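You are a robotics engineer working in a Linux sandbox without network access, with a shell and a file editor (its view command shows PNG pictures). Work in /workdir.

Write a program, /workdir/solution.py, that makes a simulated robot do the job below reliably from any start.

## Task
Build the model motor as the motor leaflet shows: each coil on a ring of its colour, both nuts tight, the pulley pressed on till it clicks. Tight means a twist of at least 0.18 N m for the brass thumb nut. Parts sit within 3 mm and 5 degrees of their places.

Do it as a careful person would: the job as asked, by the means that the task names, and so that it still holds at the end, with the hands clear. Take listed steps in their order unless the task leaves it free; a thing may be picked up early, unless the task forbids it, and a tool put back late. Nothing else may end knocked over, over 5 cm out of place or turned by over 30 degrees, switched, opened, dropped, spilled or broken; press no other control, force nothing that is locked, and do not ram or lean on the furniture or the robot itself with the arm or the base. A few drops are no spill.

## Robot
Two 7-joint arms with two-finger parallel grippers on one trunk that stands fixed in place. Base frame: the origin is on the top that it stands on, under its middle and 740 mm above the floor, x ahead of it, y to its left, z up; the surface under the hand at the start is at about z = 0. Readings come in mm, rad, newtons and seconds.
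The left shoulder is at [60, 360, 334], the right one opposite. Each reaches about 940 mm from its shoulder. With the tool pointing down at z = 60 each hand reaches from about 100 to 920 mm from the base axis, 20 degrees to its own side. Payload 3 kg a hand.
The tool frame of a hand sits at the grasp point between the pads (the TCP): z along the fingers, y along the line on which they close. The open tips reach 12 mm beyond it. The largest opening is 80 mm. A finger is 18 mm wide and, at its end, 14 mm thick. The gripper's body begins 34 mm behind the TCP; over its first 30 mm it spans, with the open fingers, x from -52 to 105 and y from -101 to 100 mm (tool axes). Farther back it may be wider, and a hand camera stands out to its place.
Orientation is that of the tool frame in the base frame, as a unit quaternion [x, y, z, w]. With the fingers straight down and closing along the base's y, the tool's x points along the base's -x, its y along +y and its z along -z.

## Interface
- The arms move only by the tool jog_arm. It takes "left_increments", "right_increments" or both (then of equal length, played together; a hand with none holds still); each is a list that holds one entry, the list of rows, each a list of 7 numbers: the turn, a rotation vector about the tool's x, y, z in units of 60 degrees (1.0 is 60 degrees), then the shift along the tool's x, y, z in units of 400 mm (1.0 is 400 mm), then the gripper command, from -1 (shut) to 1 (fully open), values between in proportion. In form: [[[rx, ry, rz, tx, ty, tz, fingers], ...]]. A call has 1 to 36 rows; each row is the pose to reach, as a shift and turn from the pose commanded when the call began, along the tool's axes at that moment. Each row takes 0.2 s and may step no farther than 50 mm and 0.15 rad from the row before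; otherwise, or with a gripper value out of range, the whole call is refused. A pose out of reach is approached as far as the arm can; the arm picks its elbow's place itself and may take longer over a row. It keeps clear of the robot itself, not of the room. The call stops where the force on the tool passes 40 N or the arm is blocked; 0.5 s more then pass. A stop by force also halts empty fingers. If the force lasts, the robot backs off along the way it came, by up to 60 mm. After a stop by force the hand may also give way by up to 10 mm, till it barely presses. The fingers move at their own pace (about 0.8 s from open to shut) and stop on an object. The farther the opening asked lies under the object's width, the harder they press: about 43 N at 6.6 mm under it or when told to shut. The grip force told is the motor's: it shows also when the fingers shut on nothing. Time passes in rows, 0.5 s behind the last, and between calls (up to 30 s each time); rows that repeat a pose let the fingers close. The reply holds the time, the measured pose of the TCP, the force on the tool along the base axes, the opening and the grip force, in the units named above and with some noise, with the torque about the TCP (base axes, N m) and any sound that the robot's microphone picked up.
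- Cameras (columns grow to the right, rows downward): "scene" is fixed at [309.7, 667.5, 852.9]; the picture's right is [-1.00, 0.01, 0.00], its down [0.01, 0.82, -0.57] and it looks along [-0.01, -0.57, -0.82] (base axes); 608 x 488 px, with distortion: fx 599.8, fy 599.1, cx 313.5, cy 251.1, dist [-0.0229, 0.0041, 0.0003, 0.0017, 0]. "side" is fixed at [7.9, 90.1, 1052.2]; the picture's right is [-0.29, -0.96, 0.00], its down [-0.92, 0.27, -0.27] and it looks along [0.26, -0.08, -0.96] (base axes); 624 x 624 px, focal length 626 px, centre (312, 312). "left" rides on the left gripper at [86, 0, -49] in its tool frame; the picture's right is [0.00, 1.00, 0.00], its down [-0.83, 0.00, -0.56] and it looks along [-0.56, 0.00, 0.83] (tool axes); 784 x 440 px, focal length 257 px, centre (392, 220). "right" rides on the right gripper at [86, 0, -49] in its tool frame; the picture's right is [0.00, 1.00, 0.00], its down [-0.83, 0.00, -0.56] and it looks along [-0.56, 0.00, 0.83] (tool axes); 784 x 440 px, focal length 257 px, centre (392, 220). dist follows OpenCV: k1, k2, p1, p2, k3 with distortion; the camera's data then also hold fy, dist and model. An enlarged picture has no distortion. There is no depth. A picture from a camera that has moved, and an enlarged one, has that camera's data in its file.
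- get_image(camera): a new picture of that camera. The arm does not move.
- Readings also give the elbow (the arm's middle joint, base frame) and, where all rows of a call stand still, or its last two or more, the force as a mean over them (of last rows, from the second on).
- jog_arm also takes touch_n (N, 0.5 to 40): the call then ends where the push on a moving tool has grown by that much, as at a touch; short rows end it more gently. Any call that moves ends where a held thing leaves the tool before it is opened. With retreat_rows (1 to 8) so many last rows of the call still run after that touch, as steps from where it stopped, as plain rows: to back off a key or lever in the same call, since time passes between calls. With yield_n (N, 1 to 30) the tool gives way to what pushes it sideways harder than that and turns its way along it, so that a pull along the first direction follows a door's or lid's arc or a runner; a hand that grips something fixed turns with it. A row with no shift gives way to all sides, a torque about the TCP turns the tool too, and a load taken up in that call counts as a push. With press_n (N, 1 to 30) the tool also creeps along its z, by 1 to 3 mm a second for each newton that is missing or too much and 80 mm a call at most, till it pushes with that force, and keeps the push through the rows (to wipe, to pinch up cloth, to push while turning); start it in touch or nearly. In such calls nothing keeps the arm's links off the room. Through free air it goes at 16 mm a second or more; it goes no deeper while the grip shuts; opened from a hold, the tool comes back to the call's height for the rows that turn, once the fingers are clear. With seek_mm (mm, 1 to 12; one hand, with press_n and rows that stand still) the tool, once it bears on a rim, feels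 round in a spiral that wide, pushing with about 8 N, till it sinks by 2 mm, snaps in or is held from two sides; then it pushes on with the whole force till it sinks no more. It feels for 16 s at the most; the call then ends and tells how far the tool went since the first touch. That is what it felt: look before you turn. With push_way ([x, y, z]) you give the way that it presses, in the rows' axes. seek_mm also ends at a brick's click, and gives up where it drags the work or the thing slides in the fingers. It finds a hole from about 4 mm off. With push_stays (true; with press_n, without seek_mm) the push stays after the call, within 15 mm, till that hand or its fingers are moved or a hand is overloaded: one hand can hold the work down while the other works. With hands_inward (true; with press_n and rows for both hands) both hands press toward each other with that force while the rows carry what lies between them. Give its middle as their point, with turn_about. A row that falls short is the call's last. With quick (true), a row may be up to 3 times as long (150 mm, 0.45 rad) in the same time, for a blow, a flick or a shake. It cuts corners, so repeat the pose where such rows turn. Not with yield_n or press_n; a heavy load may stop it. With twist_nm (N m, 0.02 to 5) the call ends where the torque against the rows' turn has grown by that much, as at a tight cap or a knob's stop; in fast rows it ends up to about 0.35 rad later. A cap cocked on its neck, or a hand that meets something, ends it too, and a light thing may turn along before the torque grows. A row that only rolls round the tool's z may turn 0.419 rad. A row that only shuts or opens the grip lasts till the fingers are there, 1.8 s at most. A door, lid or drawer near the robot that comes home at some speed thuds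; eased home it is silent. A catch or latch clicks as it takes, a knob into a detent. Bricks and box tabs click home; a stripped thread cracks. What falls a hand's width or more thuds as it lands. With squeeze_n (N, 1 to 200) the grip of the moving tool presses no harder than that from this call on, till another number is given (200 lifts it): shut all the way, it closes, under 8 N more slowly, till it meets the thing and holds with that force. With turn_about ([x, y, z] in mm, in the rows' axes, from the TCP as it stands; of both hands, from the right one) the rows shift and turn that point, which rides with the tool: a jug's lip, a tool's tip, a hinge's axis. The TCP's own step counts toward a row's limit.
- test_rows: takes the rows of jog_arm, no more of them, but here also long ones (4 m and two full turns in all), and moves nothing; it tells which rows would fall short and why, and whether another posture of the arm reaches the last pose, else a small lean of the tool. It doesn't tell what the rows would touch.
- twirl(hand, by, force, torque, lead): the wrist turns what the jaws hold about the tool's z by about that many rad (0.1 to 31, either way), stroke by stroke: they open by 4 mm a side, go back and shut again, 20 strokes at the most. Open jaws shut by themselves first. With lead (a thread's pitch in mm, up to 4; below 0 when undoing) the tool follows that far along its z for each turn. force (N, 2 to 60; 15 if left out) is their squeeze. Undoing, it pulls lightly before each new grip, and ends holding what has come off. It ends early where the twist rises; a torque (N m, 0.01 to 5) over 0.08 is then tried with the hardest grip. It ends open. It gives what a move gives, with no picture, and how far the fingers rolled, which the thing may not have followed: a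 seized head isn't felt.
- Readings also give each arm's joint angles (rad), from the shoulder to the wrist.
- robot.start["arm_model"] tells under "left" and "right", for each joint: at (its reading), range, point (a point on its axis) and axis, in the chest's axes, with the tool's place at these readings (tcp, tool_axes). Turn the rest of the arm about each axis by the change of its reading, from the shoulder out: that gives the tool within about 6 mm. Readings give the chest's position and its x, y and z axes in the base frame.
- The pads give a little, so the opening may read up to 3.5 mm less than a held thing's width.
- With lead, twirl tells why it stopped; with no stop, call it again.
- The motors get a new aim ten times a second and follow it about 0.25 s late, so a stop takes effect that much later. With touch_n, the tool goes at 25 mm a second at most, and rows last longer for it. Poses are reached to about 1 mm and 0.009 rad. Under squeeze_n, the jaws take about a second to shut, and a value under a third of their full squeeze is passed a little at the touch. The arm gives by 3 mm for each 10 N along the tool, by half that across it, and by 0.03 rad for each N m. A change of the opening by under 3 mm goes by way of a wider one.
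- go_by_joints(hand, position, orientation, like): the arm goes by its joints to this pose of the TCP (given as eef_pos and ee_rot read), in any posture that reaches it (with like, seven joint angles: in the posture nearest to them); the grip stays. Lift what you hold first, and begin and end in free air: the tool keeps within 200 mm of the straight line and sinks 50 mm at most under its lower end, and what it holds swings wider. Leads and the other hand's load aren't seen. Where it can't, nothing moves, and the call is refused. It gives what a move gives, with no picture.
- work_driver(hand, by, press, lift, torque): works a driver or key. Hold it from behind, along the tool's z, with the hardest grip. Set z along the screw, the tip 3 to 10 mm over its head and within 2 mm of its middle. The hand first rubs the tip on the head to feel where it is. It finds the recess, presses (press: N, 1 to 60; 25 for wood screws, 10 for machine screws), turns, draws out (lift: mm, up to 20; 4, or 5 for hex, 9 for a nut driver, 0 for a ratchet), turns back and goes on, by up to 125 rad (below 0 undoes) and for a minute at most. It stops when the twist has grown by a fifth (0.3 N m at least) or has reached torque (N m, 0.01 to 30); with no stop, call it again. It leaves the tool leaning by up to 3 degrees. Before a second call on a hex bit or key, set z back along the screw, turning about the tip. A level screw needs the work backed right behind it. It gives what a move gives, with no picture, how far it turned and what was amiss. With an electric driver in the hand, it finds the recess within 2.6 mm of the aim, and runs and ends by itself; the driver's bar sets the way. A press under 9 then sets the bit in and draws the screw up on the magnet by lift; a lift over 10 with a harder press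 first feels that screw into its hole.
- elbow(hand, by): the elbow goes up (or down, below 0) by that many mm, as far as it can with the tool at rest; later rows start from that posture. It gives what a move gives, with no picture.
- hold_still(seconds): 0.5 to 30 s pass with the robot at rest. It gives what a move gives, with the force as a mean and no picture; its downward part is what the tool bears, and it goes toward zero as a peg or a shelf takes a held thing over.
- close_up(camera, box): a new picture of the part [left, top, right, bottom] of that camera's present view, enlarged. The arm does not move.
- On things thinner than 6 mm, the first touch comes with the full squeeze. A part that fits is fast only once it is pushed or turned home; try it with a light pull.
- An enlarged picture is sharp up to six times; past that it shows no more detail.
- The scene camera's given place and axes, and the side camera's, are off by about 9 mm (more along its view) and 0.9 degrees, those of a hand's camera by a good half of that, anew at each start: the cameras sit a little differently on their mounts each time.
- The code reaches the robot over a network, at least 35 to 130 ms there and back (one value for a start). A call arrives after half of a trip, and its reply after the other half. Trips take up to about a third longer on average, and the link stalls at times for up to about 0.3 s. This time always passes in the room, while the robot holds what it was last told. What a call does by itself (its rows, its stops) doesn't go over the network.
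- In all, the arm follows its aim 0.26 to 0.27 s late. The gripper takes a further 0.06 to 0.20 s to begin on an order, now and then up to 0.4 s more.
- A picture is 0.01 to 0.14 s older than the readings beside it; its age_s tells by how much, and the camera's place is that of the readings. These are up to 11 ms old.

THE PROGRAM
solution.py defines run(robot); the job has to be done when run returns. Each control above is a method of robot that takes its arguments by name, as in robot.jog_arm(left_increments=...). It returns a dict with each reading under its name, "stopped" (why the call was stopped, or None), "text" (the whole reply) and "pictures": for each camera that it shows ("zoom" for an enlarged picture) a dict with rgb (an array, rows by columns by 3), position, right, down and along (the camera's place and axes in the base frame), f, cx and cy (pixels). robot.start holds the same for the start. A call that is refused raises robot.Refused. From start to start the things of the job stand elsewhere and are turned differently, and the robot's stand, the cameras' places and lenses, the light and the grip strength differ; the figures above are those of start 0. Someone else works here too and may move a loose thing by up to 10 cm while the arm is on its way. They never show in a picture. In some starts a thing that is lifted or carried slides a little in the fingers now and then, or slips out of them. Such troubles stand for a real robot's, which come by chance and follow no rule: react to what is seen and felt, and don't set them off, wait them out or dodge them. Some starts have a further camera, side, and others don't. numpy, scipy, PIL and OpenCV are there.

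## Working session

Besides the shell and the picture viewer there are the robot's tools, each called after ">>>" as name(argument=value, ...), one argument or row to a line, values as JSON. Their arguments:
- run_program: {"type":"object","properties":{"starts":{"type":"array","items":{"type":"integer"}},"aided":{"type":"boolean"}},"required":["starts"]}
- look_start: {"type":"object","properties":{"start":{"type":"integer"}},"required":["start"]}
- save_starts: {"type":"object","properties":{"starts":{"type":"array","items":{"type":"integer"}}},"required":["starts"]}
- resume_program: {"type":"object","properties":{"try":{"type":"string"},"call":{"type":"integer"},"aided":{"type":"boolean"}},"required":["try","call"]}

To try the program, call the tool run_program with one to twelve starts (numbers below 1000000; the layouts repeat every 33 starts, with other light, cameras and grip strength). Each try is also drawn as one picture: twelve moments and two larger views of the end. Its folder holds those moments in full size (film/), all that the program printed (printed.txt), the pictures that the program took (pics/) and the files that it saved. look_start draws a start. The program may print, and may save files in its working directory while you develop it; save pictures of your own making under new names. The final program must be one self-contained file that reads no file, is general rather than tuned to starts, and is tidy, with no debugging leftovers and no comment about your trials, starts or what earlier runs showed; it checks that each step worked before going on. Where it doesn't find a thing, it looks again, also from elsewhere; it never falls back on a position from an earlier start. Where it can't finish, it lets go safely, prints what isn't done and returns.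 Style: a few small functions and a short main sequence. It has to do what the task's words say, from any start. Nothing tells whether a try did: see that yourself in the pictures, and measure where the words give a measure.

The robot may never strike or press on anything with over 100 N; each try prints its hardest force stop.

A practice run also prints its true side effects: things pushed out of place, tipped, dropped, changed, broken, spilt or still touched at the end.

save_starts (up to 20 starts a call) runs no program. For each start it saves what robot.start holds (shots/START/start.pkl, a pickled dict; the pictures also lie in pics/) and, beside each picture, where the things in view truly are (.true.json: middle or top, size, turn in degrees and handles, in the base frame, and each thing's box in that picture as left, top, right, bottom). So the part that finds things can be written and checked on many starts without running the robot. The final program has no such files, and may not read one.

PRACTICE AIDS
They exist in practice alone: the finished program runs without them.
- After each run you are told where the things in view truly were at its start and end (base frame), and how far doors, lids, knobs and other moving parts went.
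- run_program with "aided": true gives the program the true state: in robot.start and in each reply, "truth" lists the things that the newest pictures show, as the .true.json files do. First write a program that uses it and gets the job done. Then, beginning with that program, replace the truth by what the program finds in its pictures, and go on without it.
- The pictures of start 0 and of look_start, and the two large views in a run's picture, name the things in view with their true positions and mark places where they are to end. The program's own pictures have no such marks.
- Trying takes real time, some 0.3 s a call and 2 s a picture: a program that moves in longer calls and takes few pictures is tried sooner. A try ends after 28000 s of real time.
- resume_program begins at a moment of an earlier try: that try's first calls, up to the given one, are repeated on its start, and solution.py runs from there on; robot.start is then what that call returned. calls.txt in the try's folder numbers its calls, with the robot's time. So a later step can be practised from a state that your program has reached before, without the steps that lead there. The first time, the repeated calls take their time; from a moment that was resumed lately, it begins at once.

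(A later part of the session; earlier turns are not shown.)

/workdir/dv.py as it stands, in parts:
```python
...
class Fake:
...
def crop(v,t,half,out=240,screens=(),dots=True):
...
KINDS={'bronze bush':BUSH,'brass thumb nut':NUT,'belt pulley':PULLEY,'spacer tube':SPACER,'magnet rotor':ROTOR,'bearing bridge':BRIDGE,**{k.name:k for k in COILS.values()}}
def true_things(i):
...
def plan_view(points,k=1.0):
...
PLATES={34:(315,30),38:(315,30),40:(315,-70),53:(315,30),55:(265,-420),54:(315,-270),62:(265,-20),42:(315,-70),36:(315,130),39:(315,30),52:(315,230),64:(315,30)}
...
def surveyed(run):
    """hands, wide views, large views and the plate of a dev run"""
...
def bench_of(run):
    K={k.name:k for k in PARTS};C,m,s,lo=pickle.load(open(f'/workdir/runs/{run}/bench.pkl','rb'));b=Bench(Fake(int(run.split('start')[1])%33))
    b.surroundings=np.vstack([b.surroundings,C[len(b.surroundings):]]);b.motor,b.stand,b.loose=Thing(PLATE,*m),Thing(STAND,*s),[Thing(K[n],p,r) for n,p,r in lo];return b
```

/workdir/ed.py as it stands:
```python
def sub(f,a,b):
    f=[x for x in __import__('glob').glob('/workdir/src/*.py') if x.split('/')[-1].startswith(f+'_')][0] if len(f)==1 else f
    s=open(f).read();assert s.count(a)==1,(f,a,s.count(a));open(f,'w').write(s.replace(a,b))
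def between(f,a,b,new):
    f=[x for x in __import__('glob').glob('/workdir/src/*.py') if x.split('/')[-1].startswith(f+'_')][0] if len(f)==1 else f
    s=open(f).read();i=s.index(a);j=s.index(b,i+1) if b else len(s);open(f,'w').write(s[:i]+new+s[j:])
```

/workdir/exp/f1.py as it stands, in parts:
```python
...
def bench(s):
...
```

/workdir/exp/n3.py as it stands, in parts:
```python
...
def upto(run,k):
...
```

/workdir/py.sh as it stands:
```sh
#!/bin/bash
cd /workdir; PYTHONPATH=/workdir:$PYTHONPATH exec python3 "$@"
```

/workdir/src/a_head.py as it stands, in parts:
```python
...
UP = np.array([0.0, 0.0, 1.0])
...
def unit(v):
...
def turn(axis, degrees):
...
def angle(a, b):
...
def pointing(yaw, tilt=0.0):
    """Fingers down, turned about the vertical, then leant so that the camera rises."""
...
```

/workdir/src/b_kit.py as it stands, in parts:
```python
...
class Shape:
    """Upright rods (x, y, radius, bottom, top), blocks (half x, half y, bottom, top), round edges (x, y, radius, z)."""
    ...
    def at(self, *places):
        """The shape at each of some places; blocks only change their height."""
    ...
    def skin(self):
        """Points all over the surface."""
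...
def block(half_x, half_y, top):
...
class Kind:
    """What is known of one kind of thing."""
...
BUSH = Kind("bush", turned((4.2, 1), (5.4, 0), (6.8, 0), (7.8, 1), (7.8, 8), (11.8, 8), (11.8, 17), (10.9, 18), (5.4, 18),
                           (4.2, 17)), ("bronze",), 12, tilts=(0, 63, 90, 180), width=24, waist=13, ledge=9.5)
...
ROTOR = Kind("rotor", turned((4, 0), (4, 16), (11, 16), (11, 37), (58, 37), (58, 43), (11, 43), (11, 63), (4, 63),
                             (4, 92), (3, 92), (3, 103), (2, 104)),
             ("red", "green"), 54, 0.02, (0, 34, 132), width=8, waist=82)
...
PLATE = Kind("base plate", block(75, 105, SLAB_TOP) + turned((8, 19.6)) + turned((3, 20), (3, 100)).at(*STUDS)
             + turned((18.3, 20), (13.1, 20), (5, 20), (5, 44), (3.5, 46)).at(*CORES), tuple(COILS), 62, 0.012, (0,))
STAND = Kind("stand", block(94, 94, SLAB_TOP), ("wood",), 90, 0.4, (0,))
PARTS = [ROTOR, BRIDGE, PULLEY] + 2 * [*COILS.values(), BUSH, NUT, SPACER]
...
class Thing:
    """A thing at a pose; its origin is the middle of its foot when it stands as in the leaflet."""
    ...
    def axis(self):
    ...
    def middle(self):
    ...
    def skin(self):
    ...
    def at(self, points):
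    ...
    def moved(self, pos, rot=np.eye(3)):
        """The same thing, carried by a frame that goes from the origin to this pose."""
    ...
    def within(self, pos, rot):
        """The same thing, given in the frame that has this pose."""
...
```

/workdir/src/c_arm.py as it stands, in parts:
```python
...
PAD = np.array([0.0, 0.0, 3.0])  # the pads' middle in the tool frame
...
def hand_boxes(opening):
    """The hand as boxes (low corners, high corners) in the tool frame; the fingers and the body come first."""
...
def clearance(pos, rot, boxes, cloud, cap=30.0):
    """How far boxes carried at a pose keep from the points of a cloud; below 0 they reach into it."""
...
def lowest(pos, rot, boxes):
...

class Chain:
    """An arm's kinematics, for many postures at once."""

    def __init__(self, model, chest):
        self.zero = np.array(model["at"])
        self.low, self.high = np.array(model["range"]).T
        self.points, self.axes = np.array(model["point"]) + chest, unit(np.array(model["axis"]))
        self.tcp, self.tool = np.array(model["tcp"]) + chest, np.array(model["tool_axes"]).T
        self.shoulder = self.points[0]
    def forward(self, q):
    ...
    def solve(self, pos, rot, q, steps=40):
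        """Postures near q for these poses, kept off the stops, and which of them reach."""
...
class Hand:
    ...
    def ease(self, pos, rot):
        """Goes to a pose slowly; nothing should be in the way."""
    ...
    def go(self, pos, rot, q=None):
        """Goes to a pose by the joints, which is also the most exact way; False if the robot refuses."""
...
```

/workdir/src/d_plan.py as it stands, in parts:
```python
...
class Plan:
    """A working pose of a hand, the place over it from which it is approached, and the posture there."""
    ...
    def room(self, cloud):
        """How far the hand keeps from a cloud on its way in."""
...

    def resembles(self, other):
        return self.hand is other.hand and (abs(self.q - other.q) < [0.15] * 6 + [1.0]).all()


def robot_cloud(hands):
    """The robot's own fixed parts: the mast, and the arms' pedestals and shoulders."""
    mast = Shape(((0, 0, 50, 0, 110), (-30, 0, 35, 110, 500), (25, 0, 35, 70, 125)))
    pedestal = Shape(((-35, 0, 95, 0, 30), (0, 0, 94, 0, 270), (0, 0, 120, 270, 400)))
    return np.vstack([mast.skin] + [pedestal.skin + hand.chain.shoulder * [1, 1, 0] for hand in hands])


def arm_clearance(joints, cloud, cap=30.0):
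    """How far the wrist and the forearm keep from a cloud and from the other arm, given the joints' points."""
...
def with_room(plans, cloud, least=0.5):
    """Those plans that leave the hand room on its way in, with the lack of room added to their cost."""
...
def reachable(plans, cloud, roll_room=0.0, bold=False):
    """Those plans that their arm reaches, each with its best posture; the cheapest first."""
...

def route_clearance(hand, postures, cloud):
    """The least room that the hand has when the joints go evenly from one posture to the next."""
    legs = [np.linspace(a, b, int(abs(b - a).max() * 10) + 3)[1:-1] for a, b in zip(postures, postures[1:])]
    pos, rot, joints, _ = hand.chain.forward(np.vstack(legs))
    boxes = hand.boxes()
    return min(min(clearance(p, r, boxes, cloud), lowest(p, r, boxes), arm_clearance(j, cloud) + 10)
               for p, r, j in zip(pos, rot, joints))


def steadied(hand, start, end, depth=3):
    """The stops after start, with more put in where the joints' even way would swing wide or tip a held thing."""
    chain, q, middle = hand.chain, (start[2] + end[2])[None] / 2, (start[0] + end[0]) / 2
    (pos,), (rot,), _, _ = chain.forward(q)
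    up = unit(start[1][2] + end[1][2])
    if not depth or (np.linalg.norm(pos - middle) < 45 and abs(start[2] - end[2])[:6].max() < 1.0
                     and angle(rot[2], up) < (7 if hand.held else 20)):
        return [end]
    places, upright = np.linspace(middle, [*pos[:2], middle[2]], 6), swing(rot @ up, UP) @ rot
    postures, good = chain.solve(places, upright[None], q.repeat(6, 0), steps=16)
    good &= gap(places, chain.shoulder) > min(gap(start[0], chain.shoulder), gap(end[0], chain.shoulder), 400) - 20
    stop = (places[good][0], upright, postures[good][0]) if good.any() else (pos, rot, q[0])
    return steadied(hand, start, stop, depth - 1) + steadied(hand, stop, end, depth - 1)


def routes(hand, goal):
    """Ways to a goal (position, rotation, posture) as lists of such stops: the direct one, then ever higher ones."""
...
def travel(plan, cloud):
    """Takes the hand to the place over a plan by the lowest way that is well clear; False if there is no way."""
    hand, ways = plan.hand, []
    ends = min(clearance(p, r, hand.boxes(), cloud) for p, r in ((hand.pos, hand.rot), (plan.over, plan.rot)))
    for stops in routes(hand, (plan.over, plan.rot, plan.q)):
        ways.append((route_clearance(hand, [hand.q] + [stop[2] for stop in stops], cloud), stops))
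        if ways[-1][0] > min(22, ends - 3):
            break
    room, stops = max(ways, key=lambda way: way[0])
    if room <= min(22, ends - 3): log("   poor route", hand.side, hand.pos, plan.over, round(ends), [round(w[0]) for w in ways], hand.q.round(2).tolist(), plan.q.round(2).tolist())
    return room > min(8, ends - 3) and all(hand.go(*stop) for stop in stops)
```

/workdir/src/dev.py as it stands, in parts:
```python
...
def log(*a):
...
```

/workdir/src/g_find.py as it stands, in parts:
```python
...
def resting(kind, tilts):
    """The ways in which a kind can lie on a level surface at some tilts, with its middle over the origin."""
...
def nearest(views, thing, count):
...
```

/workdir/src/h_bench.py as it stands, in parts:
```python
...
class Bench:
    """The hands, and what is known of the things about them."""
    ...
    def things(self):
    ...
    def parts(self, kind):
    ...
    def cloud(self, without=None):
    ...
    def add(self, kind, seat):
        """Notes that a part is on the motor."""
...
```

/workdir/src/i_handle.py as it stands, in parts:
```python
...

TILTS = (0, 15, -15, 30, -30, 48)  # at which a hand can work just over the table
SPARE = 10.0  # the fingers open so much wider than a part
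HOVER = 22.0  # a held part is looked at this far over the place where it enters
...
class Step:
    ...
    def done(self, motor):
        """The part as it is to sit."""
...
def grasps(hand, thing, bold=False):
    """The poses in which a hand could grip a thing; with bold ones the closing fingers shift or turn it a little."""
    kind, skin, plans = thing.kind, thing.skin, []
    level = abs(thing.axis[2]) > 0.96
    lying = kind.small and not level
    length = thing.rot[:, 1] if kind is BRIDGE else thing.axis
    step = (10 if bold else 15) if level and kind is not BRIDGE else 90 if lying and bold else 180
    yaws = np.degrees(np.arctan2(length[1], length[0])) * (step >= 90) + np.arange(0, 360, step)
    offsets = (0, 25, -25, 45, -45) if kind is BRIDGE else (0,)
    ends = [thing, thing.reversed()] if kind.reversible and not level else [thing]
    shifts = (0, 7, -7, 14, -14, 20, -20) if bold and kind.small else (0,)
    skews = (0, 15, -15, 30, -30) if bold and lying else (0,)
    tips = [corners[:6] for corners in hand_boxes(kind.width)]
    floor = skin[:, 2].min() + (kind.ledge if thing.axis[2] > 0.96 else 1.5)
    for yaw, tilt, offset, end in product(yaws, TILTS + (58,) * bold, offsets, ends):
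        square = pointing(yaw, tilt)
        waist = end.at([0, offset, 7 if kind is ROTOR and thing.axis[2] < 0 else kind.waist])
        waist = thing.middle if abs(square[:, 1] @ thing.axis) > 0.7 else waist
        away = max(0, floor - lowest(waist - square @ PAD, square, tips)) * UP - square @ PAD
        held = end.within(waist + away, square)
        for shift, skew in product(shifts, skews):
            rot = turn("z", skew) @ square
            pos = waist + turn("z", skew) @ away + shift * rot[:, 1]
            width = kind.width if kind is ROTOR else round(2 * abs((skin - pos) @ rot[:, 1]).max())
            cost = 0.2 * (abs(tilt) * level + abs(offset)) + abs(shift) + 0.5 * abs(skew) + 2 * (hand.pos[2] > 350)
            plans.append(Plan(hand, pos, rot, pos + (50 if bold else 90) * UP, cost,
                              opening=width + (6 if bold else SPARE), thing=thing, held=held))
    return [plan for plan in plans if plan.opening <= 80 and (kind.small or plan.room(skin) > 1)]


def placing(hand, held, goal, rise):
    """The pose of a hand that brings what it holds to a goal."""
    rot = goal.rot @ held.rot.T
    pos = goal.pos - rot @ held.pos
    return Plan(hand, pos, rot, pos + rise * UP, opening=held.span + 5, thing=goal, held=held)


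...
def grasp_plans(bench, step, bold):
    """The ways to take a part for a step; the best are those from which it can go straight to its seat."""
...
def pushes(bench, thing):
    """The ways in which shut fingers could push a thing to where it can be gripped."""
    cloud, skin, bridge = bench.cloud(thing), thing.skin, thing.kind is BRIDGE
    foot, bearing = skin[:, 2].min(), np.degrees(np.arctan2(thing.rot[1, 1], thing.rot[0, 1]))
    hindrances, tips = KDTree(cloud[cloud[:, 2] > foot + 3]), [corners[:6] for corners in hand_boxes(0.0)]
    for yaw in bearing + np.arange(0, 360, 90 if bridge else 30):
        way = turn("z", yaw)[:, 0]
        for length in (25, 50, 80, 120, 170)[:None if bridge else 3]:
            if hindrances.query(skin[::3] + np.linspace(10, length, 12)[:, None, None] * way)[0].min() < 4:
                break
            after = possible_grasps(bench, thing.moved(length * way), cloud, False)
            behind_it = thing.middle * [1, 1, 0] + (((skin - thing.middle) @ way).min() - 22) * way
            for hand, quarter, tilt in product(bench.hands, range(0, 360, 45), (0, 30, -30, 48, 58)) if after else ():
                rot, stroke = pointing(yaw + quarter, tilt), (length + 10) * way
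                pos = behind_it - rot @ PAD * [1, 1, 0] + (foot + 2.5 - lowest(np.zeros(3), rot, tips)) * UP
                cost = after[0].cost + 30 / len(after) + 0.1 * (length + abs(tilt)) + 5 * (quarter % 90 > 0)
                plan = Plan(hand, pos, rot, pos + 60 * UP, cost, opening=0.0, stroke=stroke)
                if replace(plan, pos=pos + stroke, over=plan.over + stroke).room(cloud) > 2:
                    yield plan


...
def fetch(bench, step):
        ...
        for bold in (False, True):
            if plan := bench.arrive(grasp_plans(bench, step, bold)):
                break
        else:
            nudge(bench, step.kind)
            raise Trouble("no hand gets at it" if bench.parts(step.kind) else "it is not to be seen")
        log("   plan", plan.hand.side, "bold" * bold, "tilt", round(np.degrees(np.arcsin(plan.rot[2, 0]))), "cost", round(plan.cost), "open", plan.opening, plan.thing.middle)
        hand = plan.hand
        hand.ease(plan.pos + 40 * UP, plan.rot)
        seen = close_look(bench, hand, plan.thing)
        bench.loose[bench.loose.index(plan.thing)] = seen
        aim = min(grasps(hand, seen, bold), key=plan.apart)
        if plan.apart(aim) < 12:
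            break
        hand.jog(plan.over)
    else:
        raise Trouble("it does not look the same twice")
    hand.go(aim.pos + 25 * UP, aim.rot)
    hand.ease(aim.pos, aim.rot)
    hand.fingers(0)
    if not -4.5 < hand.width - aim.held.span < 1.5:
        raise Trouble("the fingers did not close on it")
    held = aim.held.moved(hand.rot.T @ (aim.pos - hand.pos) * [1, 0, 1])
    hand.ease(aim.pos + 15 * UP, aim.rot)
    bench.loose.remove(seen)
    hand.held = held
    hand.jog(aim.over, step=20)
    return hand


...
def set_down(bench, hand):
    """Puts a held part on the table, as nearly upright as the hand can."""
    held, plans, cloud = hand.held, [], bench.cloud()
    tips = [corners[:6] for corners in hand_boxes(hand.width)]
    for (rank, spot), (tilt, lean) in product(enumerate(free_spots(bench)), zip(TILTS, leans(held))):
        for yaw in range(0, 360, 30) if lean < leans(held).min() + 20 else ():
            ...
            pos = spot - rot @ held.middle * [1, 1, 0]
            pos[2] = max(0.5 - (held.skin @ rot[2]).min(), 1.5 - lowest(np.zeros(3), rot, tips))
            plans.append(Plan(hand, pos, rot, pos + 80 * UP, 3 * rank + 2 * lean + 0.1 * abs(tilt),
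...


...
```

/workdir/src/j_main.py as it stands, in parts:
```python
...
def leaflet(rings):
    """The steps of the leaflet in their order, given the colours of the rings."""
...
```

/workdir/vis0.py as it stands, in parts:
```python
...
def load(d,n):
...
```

```bash
cd /workdir && python3 - <<'E'
from ed import *
sub('d','''    pedestal = Shape(((-35, 0, 95, 0, 30), (0, 0, 94, 0, 270), (0, 0, 120, 270, 400)))
    return np.vstack([mast.skin] + [pedestal.skin + hand.chain.shoulder * [1, 1, 0] for hand in hands])''',
'''    pedestal = Shape(((-35, 0, 95, 0, 30), (0, 0, 80, 0, 34), (0, 0, 103, 34, 90), (0, 0, 96, 90, 270), (0, 0, 120, 270, 400)))
    return np.vstack([mast.skin] + [pedestal.skin + hand.chain.shoulder * [1, 0.986, 0] for hand in hands])''')
E
cat > exp/n4.py <<'E'
from dv import *
import dv
OLD=len(np.vstack([Shape(((0, 0, 50, 0, 110), (-30, 0, 35, 110, 500), (25, 0, 35, 70, 125))).skin]+2*[Shape(((-35, 0, 95, 0, 30), (0, 0, 94, 0, 270), (0, 0, 120, 270, 400))).skin]))
print(OLD)
C=pickle.load(open('runs/028_start170/bench.pkl','rb'))[0];print(C[OLD-2:OLD+2])
E
./py.sh exp/n4.py; ls runs/028_start170/pics | head -5; cat truth.py; ls shots/5 shots/5/pics
```

```text
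25651
[[ 171.41 -372.43  400.  ]
 [ 171.93 -366.22  400.  ]
 [  84.   -900.     24.71]
 [  84.   -900.     10.71]]
000_left.json
000_left.png
000_right.json
000_right.png
000_scene.json
import json,glob,pickle,numpy as np
def things(i):
    out=[]
    for f in glob.glob(f'/workdir/shots/{i}/pics/*.true.json'):
        for t in json.load(open(f))['things']:
            if not any(o['name']==t['name'] and o['centre']==t['centre'] for o in out): out.append(t)
    return sorted(out,key=lambda t:t['name'])
shots/5:
pics
start.pkl

shots/5/pics:
000_left.json
000_left.png
000_left.true.json
000_right.json
000_right.png
000_right.true.json
000_scene.json
000_scene.png
000_scene.true.json
000_side.json
000_side.png
000_side.true.json
```

```bash
cd /workdir && python3 - <<'E'
from ed import *
sub('dv.py',"C[len(b.surroundings):]])","C[int(np.flatnonzero(C[:,2]==400)[-1])+1:]])")
E
cat > exp/n4.py <<'E'
from dv import *
H,W,T,P=surveyed('028_start170');b=bench_of('028_start170')
th=[t for t in b.parts(BUSH) if abs(t.axis[2])<.9][0];print(th.middle,th.axis,b.stand.pos,np.degrees(np.arctan2(b.stand.rot[1,0],b.stand.rot[0,0])))
vs=nearest(W,th,2)
ims=[crop(v,th,260,520,dots=False) for v in vs]
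cv2.imwrite('v/a.png',np.hstack(ims))
for t in b.things(): print(t.kind.name,t.middle)
E
./py.sh exp/n4.py
```

```text
[ 199.27 -355.53   11.74] [-0.12 -0.99 -0.  ] [ 306.69 -249.3    -0.  ] 81.81810788363008
base plate [313.87  28.75  49.91]
stand [ 306.69 -249.3    10.  ]
pulley [433.55 131.69   8.01]
red coil [328.44 234.15  12.01]
nut [228.3  380.75   7.53]
red coil [143.21 148.88  11.99]
bridge [556.36 319.31   5.  ]
yellow coil [134.34  -8.76  12.  ]
yellow coil [ 90.45 163.52  12.  ]
nut [194.03 -92.66   7.5 ]
blue coil [65.43 78.77 11.99]
rotor [ 408.01 -332.65   50.53]
blue coil [205.14 215.12  12.01]
bush [ 156.63 -140.05    8.99]
spacer [ 369.1  -185.23   49.99]
spacer [ 232.4  -302.13   49.99]
bush [ 199.27 -355.53   11.74]
```

View /workdir/v/a.png

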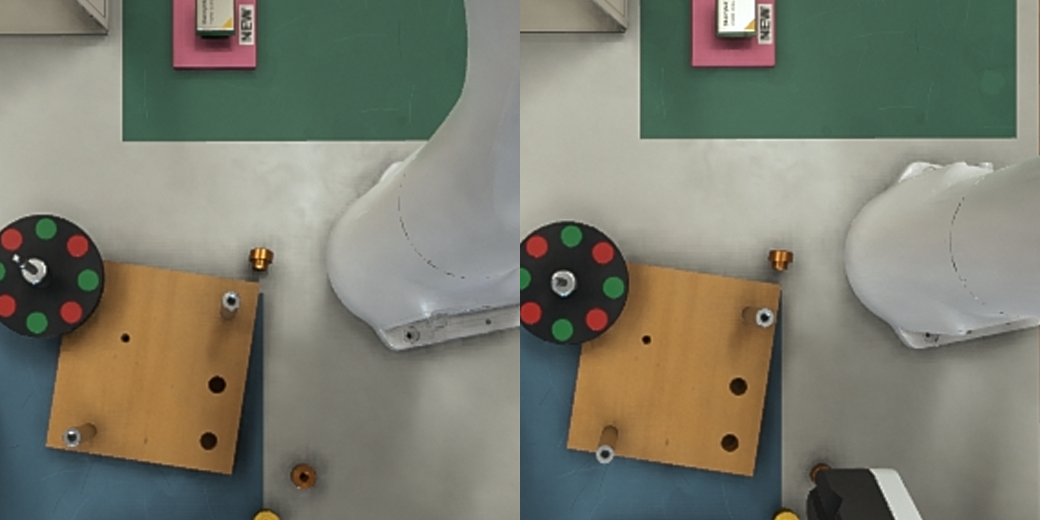

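```bash
cd /workdir && python3 - <<'E'
from ed import *
between('d','def route_clearance','def steadied','''def route_room(hand, postures, cloud):
    """The hand's least room as the joints go evenly from posture to posture, and how cramped it is between the ends."""
    legs = [np.linspace(a, b, int(abs(b - a).max() * 16) + 3) for a, b in zip(postures, postures[1:])]
    pos, rot, joints, _ = hand.chain.forward(np.vstack(legs))
    boxes = hand.boxes()
    rooms = np.array([min(clearance(p, r, boxes, cloud), lowest(p, r, boxes), arm_clearance(j, cloud) + 10)
                      for p, r, j in zip(pos, rot, joints)])
    wished = (rooms[[0, -1]] - 3 + 0.15 * cdist(pos, pos[[0, -1]])).min(1, initial=22)
    return rooms.min() - min(8, *rooms[[0, -1]] - 3), (np.maximum(wished - rooms, 0) ** 2).sum()


''')
between('d','    hand, ways = plan.hand, []',None,'''    hand, ways = plan.hand, []
    for stops in routes(hand, (plan.over, plan.rot, plan.q)):
        spare, cramp = route_room(hand, [hand.q] + [stop[2] for stop in stops], cloud)
        if spare > 0:
            ways.append((cramp, stops))
            if cramp < 10:
                break
    if min([w[0] for w in ways], default=99) >= 10: log("   poor route", hand.side, hand.pos, plan.over, [round(w[0]) for w in ways], hand.q.round(2).tolist(), plan.q.round(2).tolist())
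    return bool(ways) and all(hand.go(*stop) for stop in min(ways, key=lambda way: way[0])[1])
''')
sub('d','''"""The hand's least room as the joints go evenly from posture to posture, and how cramped it is between the ends."""''',
 '''"""The room to spare as the joints go evenly from posture to posture, and how cramped the way is between its ends."""''')
E
grep -n "route_clearance" -r src exp/*.py | head; python3 - <<'E'
import sys;sys.path.insert(0,'/workdir')
from truth import things
for t in things(19): print({k:v for k,v in t.items() if k not in('box',)})
E
```

```text
exp/r1.py:8:    t=time.time();W=[(route_clearance(h,[q0]+[x[2] for x in st],cloud),len(st)) for st in routes(h,(P[1],R[1],q1))]
{'name': 'bearing bridge', 'centre': [354.0, 576.0, 5.0], 'size': [200.0, 32.0, 10.0], 'yaw': -165.0, 'tilt': 0, 'foot_top_z': [0.0, 10.0]}
{'name': 'belt pulley', 'centre': [179.0, 370.0, 8.0], 'size': [34.0, 34.0, 16.0], 'yaw': 78.0, 'tilt': 0, 'foot_top_z': [0.0, 16.0]}
{'name': 'blue coil', 'centre': [435.0, 162.0, 12.0], 'size': [30.0, 30.0, 24.0], 'yaw': -72.0, 'tilt': 0, 'foot_top_z': [0.0, 24.0]}
{'name': 'blue coil', 'centre': [388.0, 486.0, 12.0], 'size': [30.0, 30.0, 24.0], 'yaw': -174.0, 'tilt': 0, 'foot_top_z': [0.0, 24.0]}
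{'name': 'brass thumb nut', 'centre': [429.0, 334.0, 8.0], 'size': [26.0, 26.0, 15.0], 'yaw': -133.0, 'tilt': 0, 'foot_top_z': [0.0, 15.0]}
{'name': 'brass thumb nut', 'centre': [180.0, 285.0, 8.0], 'size': [26.0, 26.0, 15.0], 'yaw': 146.0, 'tilt': 0, 'foot_top_z': [0.0, 15.0]}
{'name': 'bronze bush', 'centre': [175.0, -91.0, 9.0], 'size': [24.0, 24.0, 18.0], 'yaw': 35.0, 'tilt': 0, 'foot_top_z': [0.0, 18.0]}
{'name': 'bronze bush', 'centre': [149.0, 106.0, 9.0], 'size': [24.0, 24.0, 18.0], 'yaw': -40.0, 'tilt': 0, 'foot_top_z': [0.0, 18.0]}
{'name': 'magnet rotor', 'centre': [349.0, -198.0, 52.0], 'size': [116.0, 116.0, 104.0], 'yaw': 69.0, 'tilt': 0, 'foot_top_z': [0.0, 104.0]}
{'name': 'motor leaflet', 'centre': [576.0, 227.0, 133.0], 'size': [420.0, 193.0, 265.0], 'yaw': -90.0, 'tilt': 0, 'foot_top_z': [0.0, 265.0]}
{'name': 'red coil', 'centre': [362.0, 401.0, 12.0], 'size': [30.0, 30.0, 24.0], 'yaw': 123.0, 'tilt': 0, 'foot_top_z': [0.0, 24.0]}
{'name': 'red coil', 'centre': [284.0, 450.0, 12.0], 'size': [30.0, 30.0, 24.0], 'yaw': 168.0, 'tilt': 0, 'foot_top_z': [0.0, 24.0]}
{'name': 'spacer tube', 'centre': [237.0, -49.0, 50.0], 'size': [16.0, 16.0, 60.0], 'yaw': -91.0, 'tilt': 0, 'foot_top_z': [20.0, 80.0]}
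{'name': 'spacer tube', 'centre': [358.0, 84.0, 50.0], 'size': [16.0, 16.0, 60.0], 'yaw': -91.0, 'tilt': 0, 'foot_top_z': [20.0, 80.0]}
{'name': 'yellow coil', 'centre': [82.0, 502.0, 12.0], 'size': [30.0, 30.0, 24.0], 'yaw': 119.0, 'tilt': 0, 'foot_top_z': [0.0, 24.0]}
{'name': 'yellow coil', 'centre': [218.0, 458.0, 12.0], 'size': [30.0, 30.0, 24.0], 'yaw': -110.0, 'tilt': 0, 'foot_top_z': [0.0, 24.0]}
```

```bash
cd /workdir && python3 - <<'E'
from ed import *
sub('c','''class Chain:''','''def least_height(rot, ledge=1.5):
    """How high over a surface the TCP must stay for the hand to clear it, the finger tips by ledge."""
    tips = [corners[:2] for corners in hand_boxes(0.0)]
    return max(ledge - lowest(np.zeros(3), rot, tips), 1.2 - lowest(np.zeros(3), rot, hand_boxes(0.0)))


class Chain:''')
sub('i','TILTS = (0, 15, -15, 30, -30, 48)  # at which a hand can work just over the table','TILTS = (0, 15, -15, 30, -30, 48, 58)  # at which a hand can work just over the table; the last is a bold one')
between('i','    tips = [corners[:6] for corners in hand_boxes(kind.width)]','def placing(','''    foot, ledge = skin[:, 2].min(), kind.ledge if thing.axis[2] > 0.96 else 1.5
    for yaw, tilt, offset, end in product(yaws, TILTS[:None if bold else -1], offsets, ends):
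        square = pointing(yaw, tilt)
        waist = end.at([0, offset, 7 if kind is ROTOR and thing.axis[2] < 0 else kind.waist])
        waist = thing.middle if abs(square[:, 1] @ thing.axis) > 0.7 else waist
        away = -square @ PAD * (1 + 0.5 * (tilt > 50))
        away[2] = max(away[2], foot + least_height(square, ledge) - waist[2])
        held = end.within(waist + away, square)
        for shift, skew in product(shifts, skews):
            rot = turn("z", skew) @ square
            pos = waist + turn("z", skew) @ away + shift * rot[:, 1]
            width = kind.width if kind is ROTOR else round(2 * abs((skin - pos) @ rot[:, 1]).max())
            cost = 0.2 * (abs(tilt) * level + abs(offset)) + abs(shift) + 0.5 * abs(skew) + 2 * (hand.pos[2] > 350)
            way_out = 50 * unit(UP - rot[:, 2] * kind.small) if bold else 90 * UP
            plans.append(Plan(hand, pos, rot, pos + way_out, cost, opening=width + (6 if bold else SPARE),
                              thing=thing, held=held))
    return [plan for plan in plans if plan.opening <= 80 and (kind.small or plan.room(skin) > 1)]


''')
sub('i','''    hindrances, tips = KDTree(cloud[cloud[:, 2] > foot + 3]), [corners[:6] for corners in hand_boxes(0.0)]''','''    hindrances = KDTree(cloud[cloud[:, 2] > foot + 3])''')
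sub('i','''(foot + 2.5 - lowest(np.zeros(3), rot, tips)) * UP''','''(foot + least_height(rot, 2.5)) * UP''')
sub('i','''    tips = [corners[:6] for corners in hand_boxes(hand.width)]
''','')
sub('i','''1.5 - lowest(np.zeros(3), rot, tips))''','''least_height(rot))''')
sub('d','''    def resembles(self, other):''','''    def short(self, distance):
        """The place on the way in that is so far short of the working pose."""
        return self.pos + distance * unit(self.over - self.pos)

    def resembles(self, other):''')
sub('i','hand.ease(plan.pos + 40 * UP, plan.rot)','hand.ease(plan.short(40), plan.rot)')
sub('i','hand.go(aim.pos + 25 * UP, aim.rot)','hand.go(aim.short(25), aim.rot)')
sub('i','hand.ease(aim.pos + 15 * UP, aim.rot)','hand.ease(aim.short(15), aim.rot)')
E
cat > exp/f2.py <<'E'
# offline feasibility on all layouts, from the true places
from dv import *
from truth import things
from multiprocessing import Pool
PL={}
def tbench(i):
    b=Bench(Fake(i));T=things(i)
    b.loose=true_things(i)
    for t in b.loose:
        if t.t['tilt']>20:
            p=resting(t.kind,[min(t.kind.tilts,key=lambda a:abs(a-t.t['tilt']))]);p=min(p,key=lambda p:angle(p.axis*[1,1,0],turn('z',t.t['yaw'])[:,0]) if p.axis[2]>-.9 else 0);q=p.moved(t.pos*[1,1,0]);t.pos,t.rot=q.pos,q.rot
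    for t in T:
        if t['name']=='motor leaflet':
            lf=Thing(Kind('l',block(215,100,100)+block(215,50,200)+block(215,20,305)),np.array([*t['centre'][:2],0.]),turn('z',t['yaw']));b.surroundings=np.vstack([b.surroundings,lf.skin]);L=t['centre']
    return b,T
if __name__=='__main__':
    for i in range(33):
        b,T=tbench(i);print(i,len(b.loose),[(t['name'],t['centre'],t['yaw']) for t in T if t['name'] not in KINDS])
E
./py.sh exp/f2.py; ls runs/*/bench.pkl | sed 's/.*start//;s/.bench.*//' | awk '{print $1%33}' | sort -nu | tr '\n' ' '; nproc; free -g
```

```text
0 15 [('motor leaflet', [595.0, 53.0, 133.0], -86.0)]
1 2 4 5 6 8 10 11 12 13 19 20 22 29 31 2
               total        used        free      shared  buff/cache   available
Mem:               3           0           3           0           0           3
Swap:              0           0           0Traceback (most recent call last):
  File "/workdir/exp/f2.py", line 18, in <module>
    b,T=tbench(i);print(i,len(b.loose),[(t['name'],t['centre'],t['yaw']) for t in T if t['name'] not in KINDS])
                                                               ~^^^^^^^
KeyError: 'yaw'
```

```bash
cd /workdir && python3 - <<'E'
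import sys;sys.path.insert(0,'/workdir')
from truth import things
K={'bronze bush','brass thumb nut','belt pulley','spacer tube','magnet rotor','bearing bridge','red coil','blue coil','yellow coil'}
for i in range(33):
    T=things(i);print(i,sum(t['name'] in K for t in T),[(t['name'][:12],t['centre'][:2],t.get('yaw')) for t in T if t['name'] not in K],[(t['name'][-5:],t['tilt']) for t in T if t.get('tilt',0)>5])
E
```

```text
0 15 [('motor leafle', [595.0, 53.0], -86.0)] []
1 15 [('press lever', [884.0, -47.0], None)] [(' bush', 180)]
2 15 [('dynamo train', [853.0, 170.0], None)] []
3 15 [('motor leafle', [602.0, 174.0], -92.0)] []
4 15 [('motor leafle', [598.0, 105.0], -88.0)] []
5 15 [('motor leafle', [580.0, -17.0], -91.0)] [(' bush', 90)]
6 15 [('motor leafle', [592.0, 85.0], -90.0)] []
7 15 [('motor leafle', [593.0, -40.0], -93.0)] [(' bush', 90)]
8 15 [('motor leafle', [598.0, -72.0], -93.0)] []
9 15 [('motor leafle', [597.0, -74.0], -89.0)] []
10 15 [('motor leafle', [596.0, 103.0], -91.0)] []
11 15 [('motor leafle', [547.0, -27.0], -92.0)] []
12 15 [('motor leafle', [569.0, -58.0], -91.0)] []
13 15 [('dynamo train', [853.0, 170.0], None)] []
14 15 [('motor leafle', [602.0, -173.0], -93.0)] []
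15 15 [('motor leafle', [609.0, -66.0], -92.0)] []
16 15 [('motor leafle', [588.0, -159.0], -91.0)] []
17 15 [('motor leafle', [592.0, -213.0], -97.0)] []
18 15 [('motor leafle', [602.0, -175.0], -94.0)] []
19 15 [('motor leafle', [576.0, 227.0], -90.0)] []
20 15 [('rotor stand', [359.0, -206.0], -88.0)] [(' bush', 90), ('rotor', 34)]
21 15 [('motor leafle', [611.0, -314.0], -88.0)] []
22 15 [('motor leafle', [550.0, -457.0], -94.0)] [(' bush', 90)]
23 15 [('motor leafle', [596.0, -50.0], -90.0)] []
24 15 [('motor leafle', [589.0, -64.0], -85.0)] []
25 15 [('motor leafle', [612.0, -93.0], -89.0)] []
26 15 [('motor leafle', [546.0, -4.0], -87.0)] []
27 15 [('motor leafle', [572.0, -44.0], -88.0)] []
28 15 [('motor leafle', [596.0, -164.0], -85.0)] []
29 15 [('dynamo train', [797.0, 145.0], None)] []
30 15 [('motor leafle', [583.0, 179.0], -88.0)] []
31 15 [('press lever', [884.0, -47.0], None)] []
32 15 [('motor leafle', [602.0, -95.0], -88.0)] []
```

```bash
cd /workdir && cat > exp/f2.py <<'E'
# offline feasibility of the whole sequence, on surveyed runs
from dv import *
from multiprocessing import Pool
K={k.name:k for k in PARTS}
def load(s):
    if isinstance(s,str): return bench_of(s)
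    C,st,lo=pickle.load(open(f'v/B{s}.pkl','rb'));b=Bench(Fake(s%33))
    b.motor=Thing(PLATE,np.array([*PLATES[s],.3]));b.stand=Thing(STAND,*st);b.loose=[Thing(K[n],p,r) for n,p,r in lo];b.surroundings=np.vstack([b.surroundings,C]);return b
def go(s):
    b=load(s);o=[];t=time.time()
    for step in leaflet(['yellow','blue','red']*2):
        pl=grasp_plans(b,step,False);bold=not pl
        if bold: pl=grasp_plans(b,step,True)
        if pl:
            p=pl[0];b.loose.remove(p.thing);tilt=np.degrees(np.arcsin(p.rot[2,0]))
            if bold or p.cost>80 or len(pl)<4: o.append(f"{step.kind.name[:3]}:{p.hand.side[0]}{tilt:.0f}/{p.cost:.0f}/{len(pl)}"+(f"BOLD{p.opening}" if bold else ""))
        elif b.parts(step.kind):
            th=b.parts(step.kind)[0];P=list(pushes(b,th));P=reachable(with_room(P,b.cloud()),b.cloud())
            o.append(f"{step.kind.name[:3]}:NONE{th.middle[:2].round()} push{len(P)}");b.loose.remove(th)
        else: o.append("missing "+step.kind.name)
        b.add(step.kind,step.seat)
    print(s,'L',(int(s.split('start')[1]) if isinstance(s,str) else s)%33,round(time.time()-t),' '.join(o),flush=True)
def runs():
    R={}
    for f in sorted(glob.glob('runs/*/bench.pkl')): r=f.split('/')[1];R[int(r.split('start')[1])%33]=r
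    for s in PLATES: R.setdefault(s%33,s)
    return R
if __name__=='__main__':
    R=runs();want=list(map(int,sys.argv[1:])) or sorted(R)
    with Pool(2) as p: p.map(go,[R[i] for i in want],1)
E
OMP_NUM_THREADS=1 ./py.sh exp/f2.py
```

```text
025_start133 L 1 54 bri:NONE[456. 197.] push20
029_start200 L 2 87 nut:l58/226/8BOLD32
36 L 3 53 bri:NONE[451. 169.] push4
029_start202 L 4 42 nut:l48/219/14
028_start170 L 5 62 bus:NONE[ 199. -356.] push0
028_start171 L 6 61 bus:l-15/29/2 bri:NONE[441. 205.] push18 bus:l48/40/32BOLD30
40 L 7 45 bus:r-30/214/10
025_start140 L 8 49 
42 L 9 45 nut:r-15/210/24
029_start209 L 11 80 red:l58/51/6BOLD50
029_start210 L 12 48 bus:l30/38/2
029_start208 L 10 155 yel:l58/31/60BOLD36 yel:l58/32/18BOLD36 bri:l30/31/3
029_start211 L 13 46 
028_start185 L 20 67 blu:l-15/34/31BOLD36 bus:r-30/231/14
028_start184 L 19 133 yel:l48/227/4 bri:l48/39/3 nut:r30/237/1BOLD59 pul:l58/32/3BOLD40
54 L 21 46 
028_start187 L 22 43 yel:r0/225/10 blu:l48/245/1 bus:r0/395/2 nut:r15/208/46 nut:l-15/211/29
Still running in the background as job /tmp/bash_jobs.1000/06595649e1e8 (pid 20957).
```

```bash
sleep 45; cat /tmp/bash_jobs.1000/06595649e1e8/stdout | tail -3
```

```text
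028_start187 L 22 43 yel:r0/225/10 blu:l48/245/1 bus:r0/395/2 nut:r15/208/46 nut:l-15/211/29
025_start161 L 29 63 spa:NONE[715. 138.] push0 spa:NONE[336. 427.] push0 nut:r30/213/16
028_start196 L 31 97 bus:l-15/40/52BOLD43 bri:NONE[440.  70.] push11 bus:l-30/39/1
```

```bash
cd /workdir && cat > exp/n5.py <<'E'
from dv import *
from exp.n3 import upto
b,steps=upto('028_start187',12)
print(b.motor.pos,b.stand.pos,[(t.kind.name,t.middle) for t in b.loose]);L,R=b.hands;print(R.chain.low,R.chain.high)
cloud=b.cloud()
for step in steps[11:]:
  goal=step.done(b.motor)
  for hand in b.hands:
    held=Thing(step.kind,np.zeros(3)).within(np.array([0,0,step.kind.waist+6.5]),pointing(0))
    plans=[placing(hand,held,replace(goal,rot=goal.rot@turn('z',y)),step.entry-step.seat[2]+HOVER) for y in range(0,360,15)]
    W=with_room(plans,cloud)
    seeds,owner=hand.chain.seeds(np.array([p.pos for p in W]),True)
    q,good=hand.chain.solve(np.array([p.pos for p in W])[owner],np.array([p.rot for p in W])[owner],seeds)
    J=hand.chain.forward(q)[2]
    ac=[round(arm_clearance(j,cloud)) for j in J[good]]
    print(step.kind.name,goal.pos,hand.side,len(W),good.sum(),sorted(set(ac))[-3:],len(reachable([replace(p) for p in W],cloud)),len(reachable([replace(p) for p in W],cloud,bold=True)))
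    if good.any():
        k=np.argmax(ac);print('     ',q[good][k],J[good][k][[3,5,6]].round().tolist())
E
./py.sh exp/n5.py; grep -v '^  #' runs/028_start187/log.txt | head -60 | cut -c1-200
```

```text
[ 265.26 -419.73    0.11] [ 292.73 -703.54   -0.02] [('pulley', array([ 231.34, -257.21,    8.01])), ('nut', array([ 382.89, -469.05,    7.51])), ('nut', array([  70.98, -194.35,    7.49]))]
[-2.86 -1.73 -2.86  0.1  -2.86 -0.58 -3.65] [2.86 1.73 2.86 3.04 2.86 3.12 2.08]
begin wall 22:24:58
   poor route left [150.  750.1 380. ] [ 306.5 -404.7  141.6] 30.0 [np.float64(-19.93584648688336), np.float64(-19.93584648688336), np.float64(-19.93584648688336), np.float64(-19.93584648688336), np.f
survey 15 [('bush', np.float64(0.55))] [array([-0. , -4.9,  3.1]), array([ 0.6, -2.1,  4.1])]
===== bush 137 wall 22:29:27
   plan right  tilt 15 cost 42 open 34.0 [ 369.2 -432.2    9. ]
   close look bush [-0.3  0.6  0. ] 0 0.74
   poor route right [ 368.9 -432.9  113.8] [ 264.8 -420.5   65.8] 11.721316517137097 [np.float64(3.615488533675542), np.float64(-6.445740737494766), np.float64(-3.100258302749623), np.float64(5.643711
   poor route right [ 368.9 -432.9  113.8] [ 265.7 -420.5   65.8] 14.719486808571924 [np.float64(-19.980760162443286), np.float64(-19.980760162443286), np.float64(-19.943218804069847), np.float64(-19.
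   poor route right [ 368.9 -432.9  113.8] [ 265.7 -419.    65.8] 14.719486811467327 [np.float64(0.217458206770349), np.float64(0.217458206770349), np.float64(0.948704676310097), np.float64(0.99027096
   poor route right [ 368.9 -432.9  113.8] [ 265.9 -419.1   65.8] 12.840898439692237 [np.float64(-6.098565740222018), np.float64(-6.098565740222018), np.float64(-3.1428199297506074), np.float64(-1.897
   poor route right [ 412.  -453.3  149.8] [ 265.3 -420.6   65.8] 14.350906162989176 [np.float64(0.09996154196223728), np.float64(-6.281790410904371), np.float64(0.09996154196223728), np.float64(0.099
   close look bush [0.3 0.1 0. ] 0 0.75
   plan right  tilt 0 cost 26 open 34.0 [499.8 -83.7   9. ]
   close look bush [-0.5  0.1  0. ] 0 0.58
   poor route right [498.6 -84.8 112.2] [ 265.3 -419.8   63.7] 12.401194390913815 [np.float64(1.2661601561348679), np.float64(-8.815844082238863), np.float64(3.216553051022359), np.float64(3.032413312
   poor route right [498.6 -84.8 112.2] [ 265.3 -419.7   63.7] 13.84007745372902 [np.float64(-7.849186490719106), np.float64(-3.40325629622982), np.float64(-0.5260013575623503), np.float64(-7.42202852
   poor route right [498.6 -84.8 112.2] [ 265.2 -419.7   63.7] 11.977237484303142 [np.float64(-9.911786913781306), np.float64(-3.1951706640302397), np.float64(-11.194126611309528), np.float64(-11.1941
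   poor route right [498.6 -84.8 112.2] [ 265.2 -419.8   63.7] 13.108182320414715 [np.float64(-15.1575047720427), np.float64(-4.447177910159738), np.float64(-13.64209488653627), np.float64(-13.6420948
   poor route right [498.6 -84.8 112.2] [ 265.2 -419.8   63.7] 13.840077454267004 [np.float64(-13.194325529218368), np.float64(-1.795930201611263), np.float64(-12.27321492279966), np.float64(-12.27321
   close look bush [-0.1  0.2  0. ] 0 0.57
   plan right  tilt 0 cost 26 open 34.0 [499.6 -84.    9. ]
   close look bush [ 0.6 -0.2  0. ] 0 0.57
   poor route right [498.9 -86.5 112.3] [ 265.4 -419.9   63.8] 12.476284148742273 [np.float64(1.2496075503319524), np.float64(-8.909624221705798), np.float64(3.2330109727289624), np.float64(2.97443738
   poor route right [498.9 -86.5 112.3] [ 265.4 -419.6   63.8] 13.925080713036001 [np.float64(-7.7922892280364735), np.float64(-3.3922534608675328), np.float64(-0.39561319816670704), np.float64(-7.350
   poor route right [498.9 -86.5 112.3] [ 265.2 -419.6   63.8] 12.071028666803153 [np.float64(-9.841368130198404), np.float64(-3.1839148603739105), np.float64(-11.118224556493175), np.float64(-11.1182
   poor route right [498.9 -86.5 112.3] [ 265.2 -419.9   63.8] 13.110565303800698 [np.float64(-15.103349265008198), np.float64(-4.341649771854172), np.float64(-13.481862023941787), np.float64(-13.4818
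   poor route right [498.9 -86.5 112.3] [ 265.1 -419.8   63.8] 13.925080713572445 [np.float64(-13.073914017065064), np.float64(-1.5687815658092426), np.float64(-12.142049138311833), np.float64(-12.142
   close look bush [-0.2  0.2  0. ] 0 0.56
   plan right  tilt 0 cost 26 open 34.0 [499.2 -83.2   9. ]
   close look bush [-0.2 -0.4  0. ] 0 0.56
   poor route right [499.2 -83.8 110.6] [ 265.2 -419.7   63.3] 12.225338644120063 [np.float64(1.3009895536190346), np.float64(-9.701157512007185), np.float64(3.2385289306058667), np.float64(3.10084635
   poor route right [499.2 -83.8 110.6] [ 265.2 -419.8   63.3] 13.682874688579192 [np.float64(-8.23038108747695), np.float64(-3.4516418833953324), np.float64(-0.6519026555189029), np.float64(-7.749536
   poor route right [499.2 -83.8 110.6] [ 265.3 -419.8   63.3] 11.588382731389773 [np.float64(-10.090675757512777), np.float64(-3.242664291999226), np.float64(-11.465416437489175), np.float64(-11.4654
   poor route right [499.2 -83.8 110.6] [ 265.3 -419.7   63.3] 12.941199582011508 [np.float64(-15.766243111257197), np.float64(-5.643131257112131), np.float64(-13.86255509618752), np.float64(-13.86255
   poor route right [499.2 -83.8 110.6] [ 265.3 -419.7   63.3] 13.682874689087596 [np.float64(-13.692072766169076), np.float64(-2.133661342603027), np.float64(-12.711517841293372), np.float64(-12.7115
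   close look bush [0.3 0.6 0. ] 0 0.56
TROUBLE it does not go on
   sits [-0.2  0.2  1.8] 1.7 0.2
   plan left  tilt -15 cost 27 open 34.0 [500.4 -83.5   9. ]
   close look bush [1.7 1.5 0. ] 0 0.7
   close look bush [-0.8 -1.4  0. ] 0 0.68
   plan left  tilt -15 cost 24 open 34.0 [498.7 -84.4   9. ]
   close look bush [-0.  -0.2  0. ] 0 0.67
TROUBLE it slipped out of the fingers
   sits [-0.1 -0.1  1.4] 0.4 0.19
   plan left  tilt -15 cost 27 open 34.0 [ 481.7 -146.4    9. ]
   close look bush [1.8 1.5 0. ] 0 0.59
   close look bush [0.8 2.5 0. ] 0 0.73
   plan left  tilt -15 cost 24 open 34.0 [500.4 -81.2   9. ]
   close look bush [ 0.5 -0.6  0. ] 0 0.67
   close look bush [-1.  -1.2  0. ] 0 0.68
   plan left  tilt -15 cost 24 open 34.0 [498.  -84.9   9. ]
   close look bush [ 0.7 -0.   0. ] 0 0.71
   close look bush [ 1.8 -0.8  0. ] 0 0.76
   plan left  tilt -15 cost 24 open 33.0 [501.6 -85.4   9. ]
   close look bush [-0.2  0.1  0. ] 0 0.77
   close look bush [-1.4 -0.8  0. ] 0 0.67
TROUBLE it does not go on
   sits [-0.1  0.2  2.3] 0.5 0.19
   plan left  tilt -15 cost 27 open 34.0 [500.1 -83.8   9. ]Traceback (most recent call last):
  File "/workdir/exp/n5.py", line 12, in <module>
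    seeds,owner=hand.chain.seeds(np.array([p.pos for p in W]),True)
                ~~~~~~~~~~~~~~~~^^^^^^^^^^^^^^^^^^^^^^^^^^^^^^^^^^^
  File "/workdir/src/c_arm.py", line 81, in seeds
    owner, pick = np.nonzero((bold & (gap(pos, self.shoulder) < 230))[:, None] | (postures[:, 3] < over[3]))
                                      ~~~^^^^^^^^^^^^^^^^^^^^
  File "/workdir/src/a_head.py", line 47, in gap
    return np.linalg.norm((np.asarray(a) - b)[..., :2], axis=-1)
                           ~~~~~~~~~~~~~~^~~
ValueError: operands could not be broadcast together with shapes (0,) (3,) 
```

```bash
cd /workdir && sed -i "s/upto('028_start187',12)/upto('028_start187',11)/" exp/n5.py && ./py.sh exp/n5.py
```

```text
[ 265.26 -419.73    0.11] [ 292.73 -703.54   -0.02] [('pulley', array([ 231.34, -257.21,    8.01])), ('nut', array([ 382.89, -469.05,    7.51])), ('nut', array([  70.98, -194.35,    7.49])), ('bush', array([ 417.9 , -485.66,   11.74]))]
[-2.86 -1.73 -2.86  0.1  -2.86 -0.58 -3.65] [2.86 1.73 2.86 3.04 2.86 3.12 2.08]Traceback (most recent call last):
  File "/workdir/exp/n5.py", line 12, in <module>
    seeds,owner=hand.chain.seeds(np.array([p.pos for p in W]),True)
                ~~~~~~~~~~~~~~~~^^^^^^^^^^^^^^^^^^^^^^^^^^^^^^^^^^^
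  File "/workdir/src/c_arm.py", line 81, in seeds
    owner, pick = np.nonzero((bold & (gap(pos, self.shoulder) < 230))[:, None] | (postures[:, 3] < over[3]))
                                      ~~~^^^^^^^^^^^^^^^^^^^^
  File "/workdir/src/a_head.py", line 47, in gap
    return np.linalg.norm((np.asarray(a) - b)[..., :2], axis=-1)
                           ~~~~~~~~~~~~~~^~~
ValueError: operands could not be broadcast together with shapes (0,) (3,) 
```

```bash
cd /workdir && cat > exp/n6.py <<'E'
from dv import *
ims=[]
for run in sys.argv[1:]:
    b=bench_of(run);n=len(robot_cloud(b.hands));C=b.surroundings[n:]
    im=plan_view(np.vstack([C]+[t.skin for t in b.things()]),1)
    im=cv2.dilate(im,np.ones((3,3),np.uint8))
    for y in (360,-360): cv2.circle(im,(y+1000,60+160),103,(255,255,255),1)
    ims.append(cv2.resize(im[:950],None,fx=.6,fy=.6,interpolation=cv2.INTER_AREA))
cv2.imwrite('v/a.png',np.vstack(ims))
E
./py.sh exp/n6.py 028_start187 028_start170
```

```text
(no output)
```

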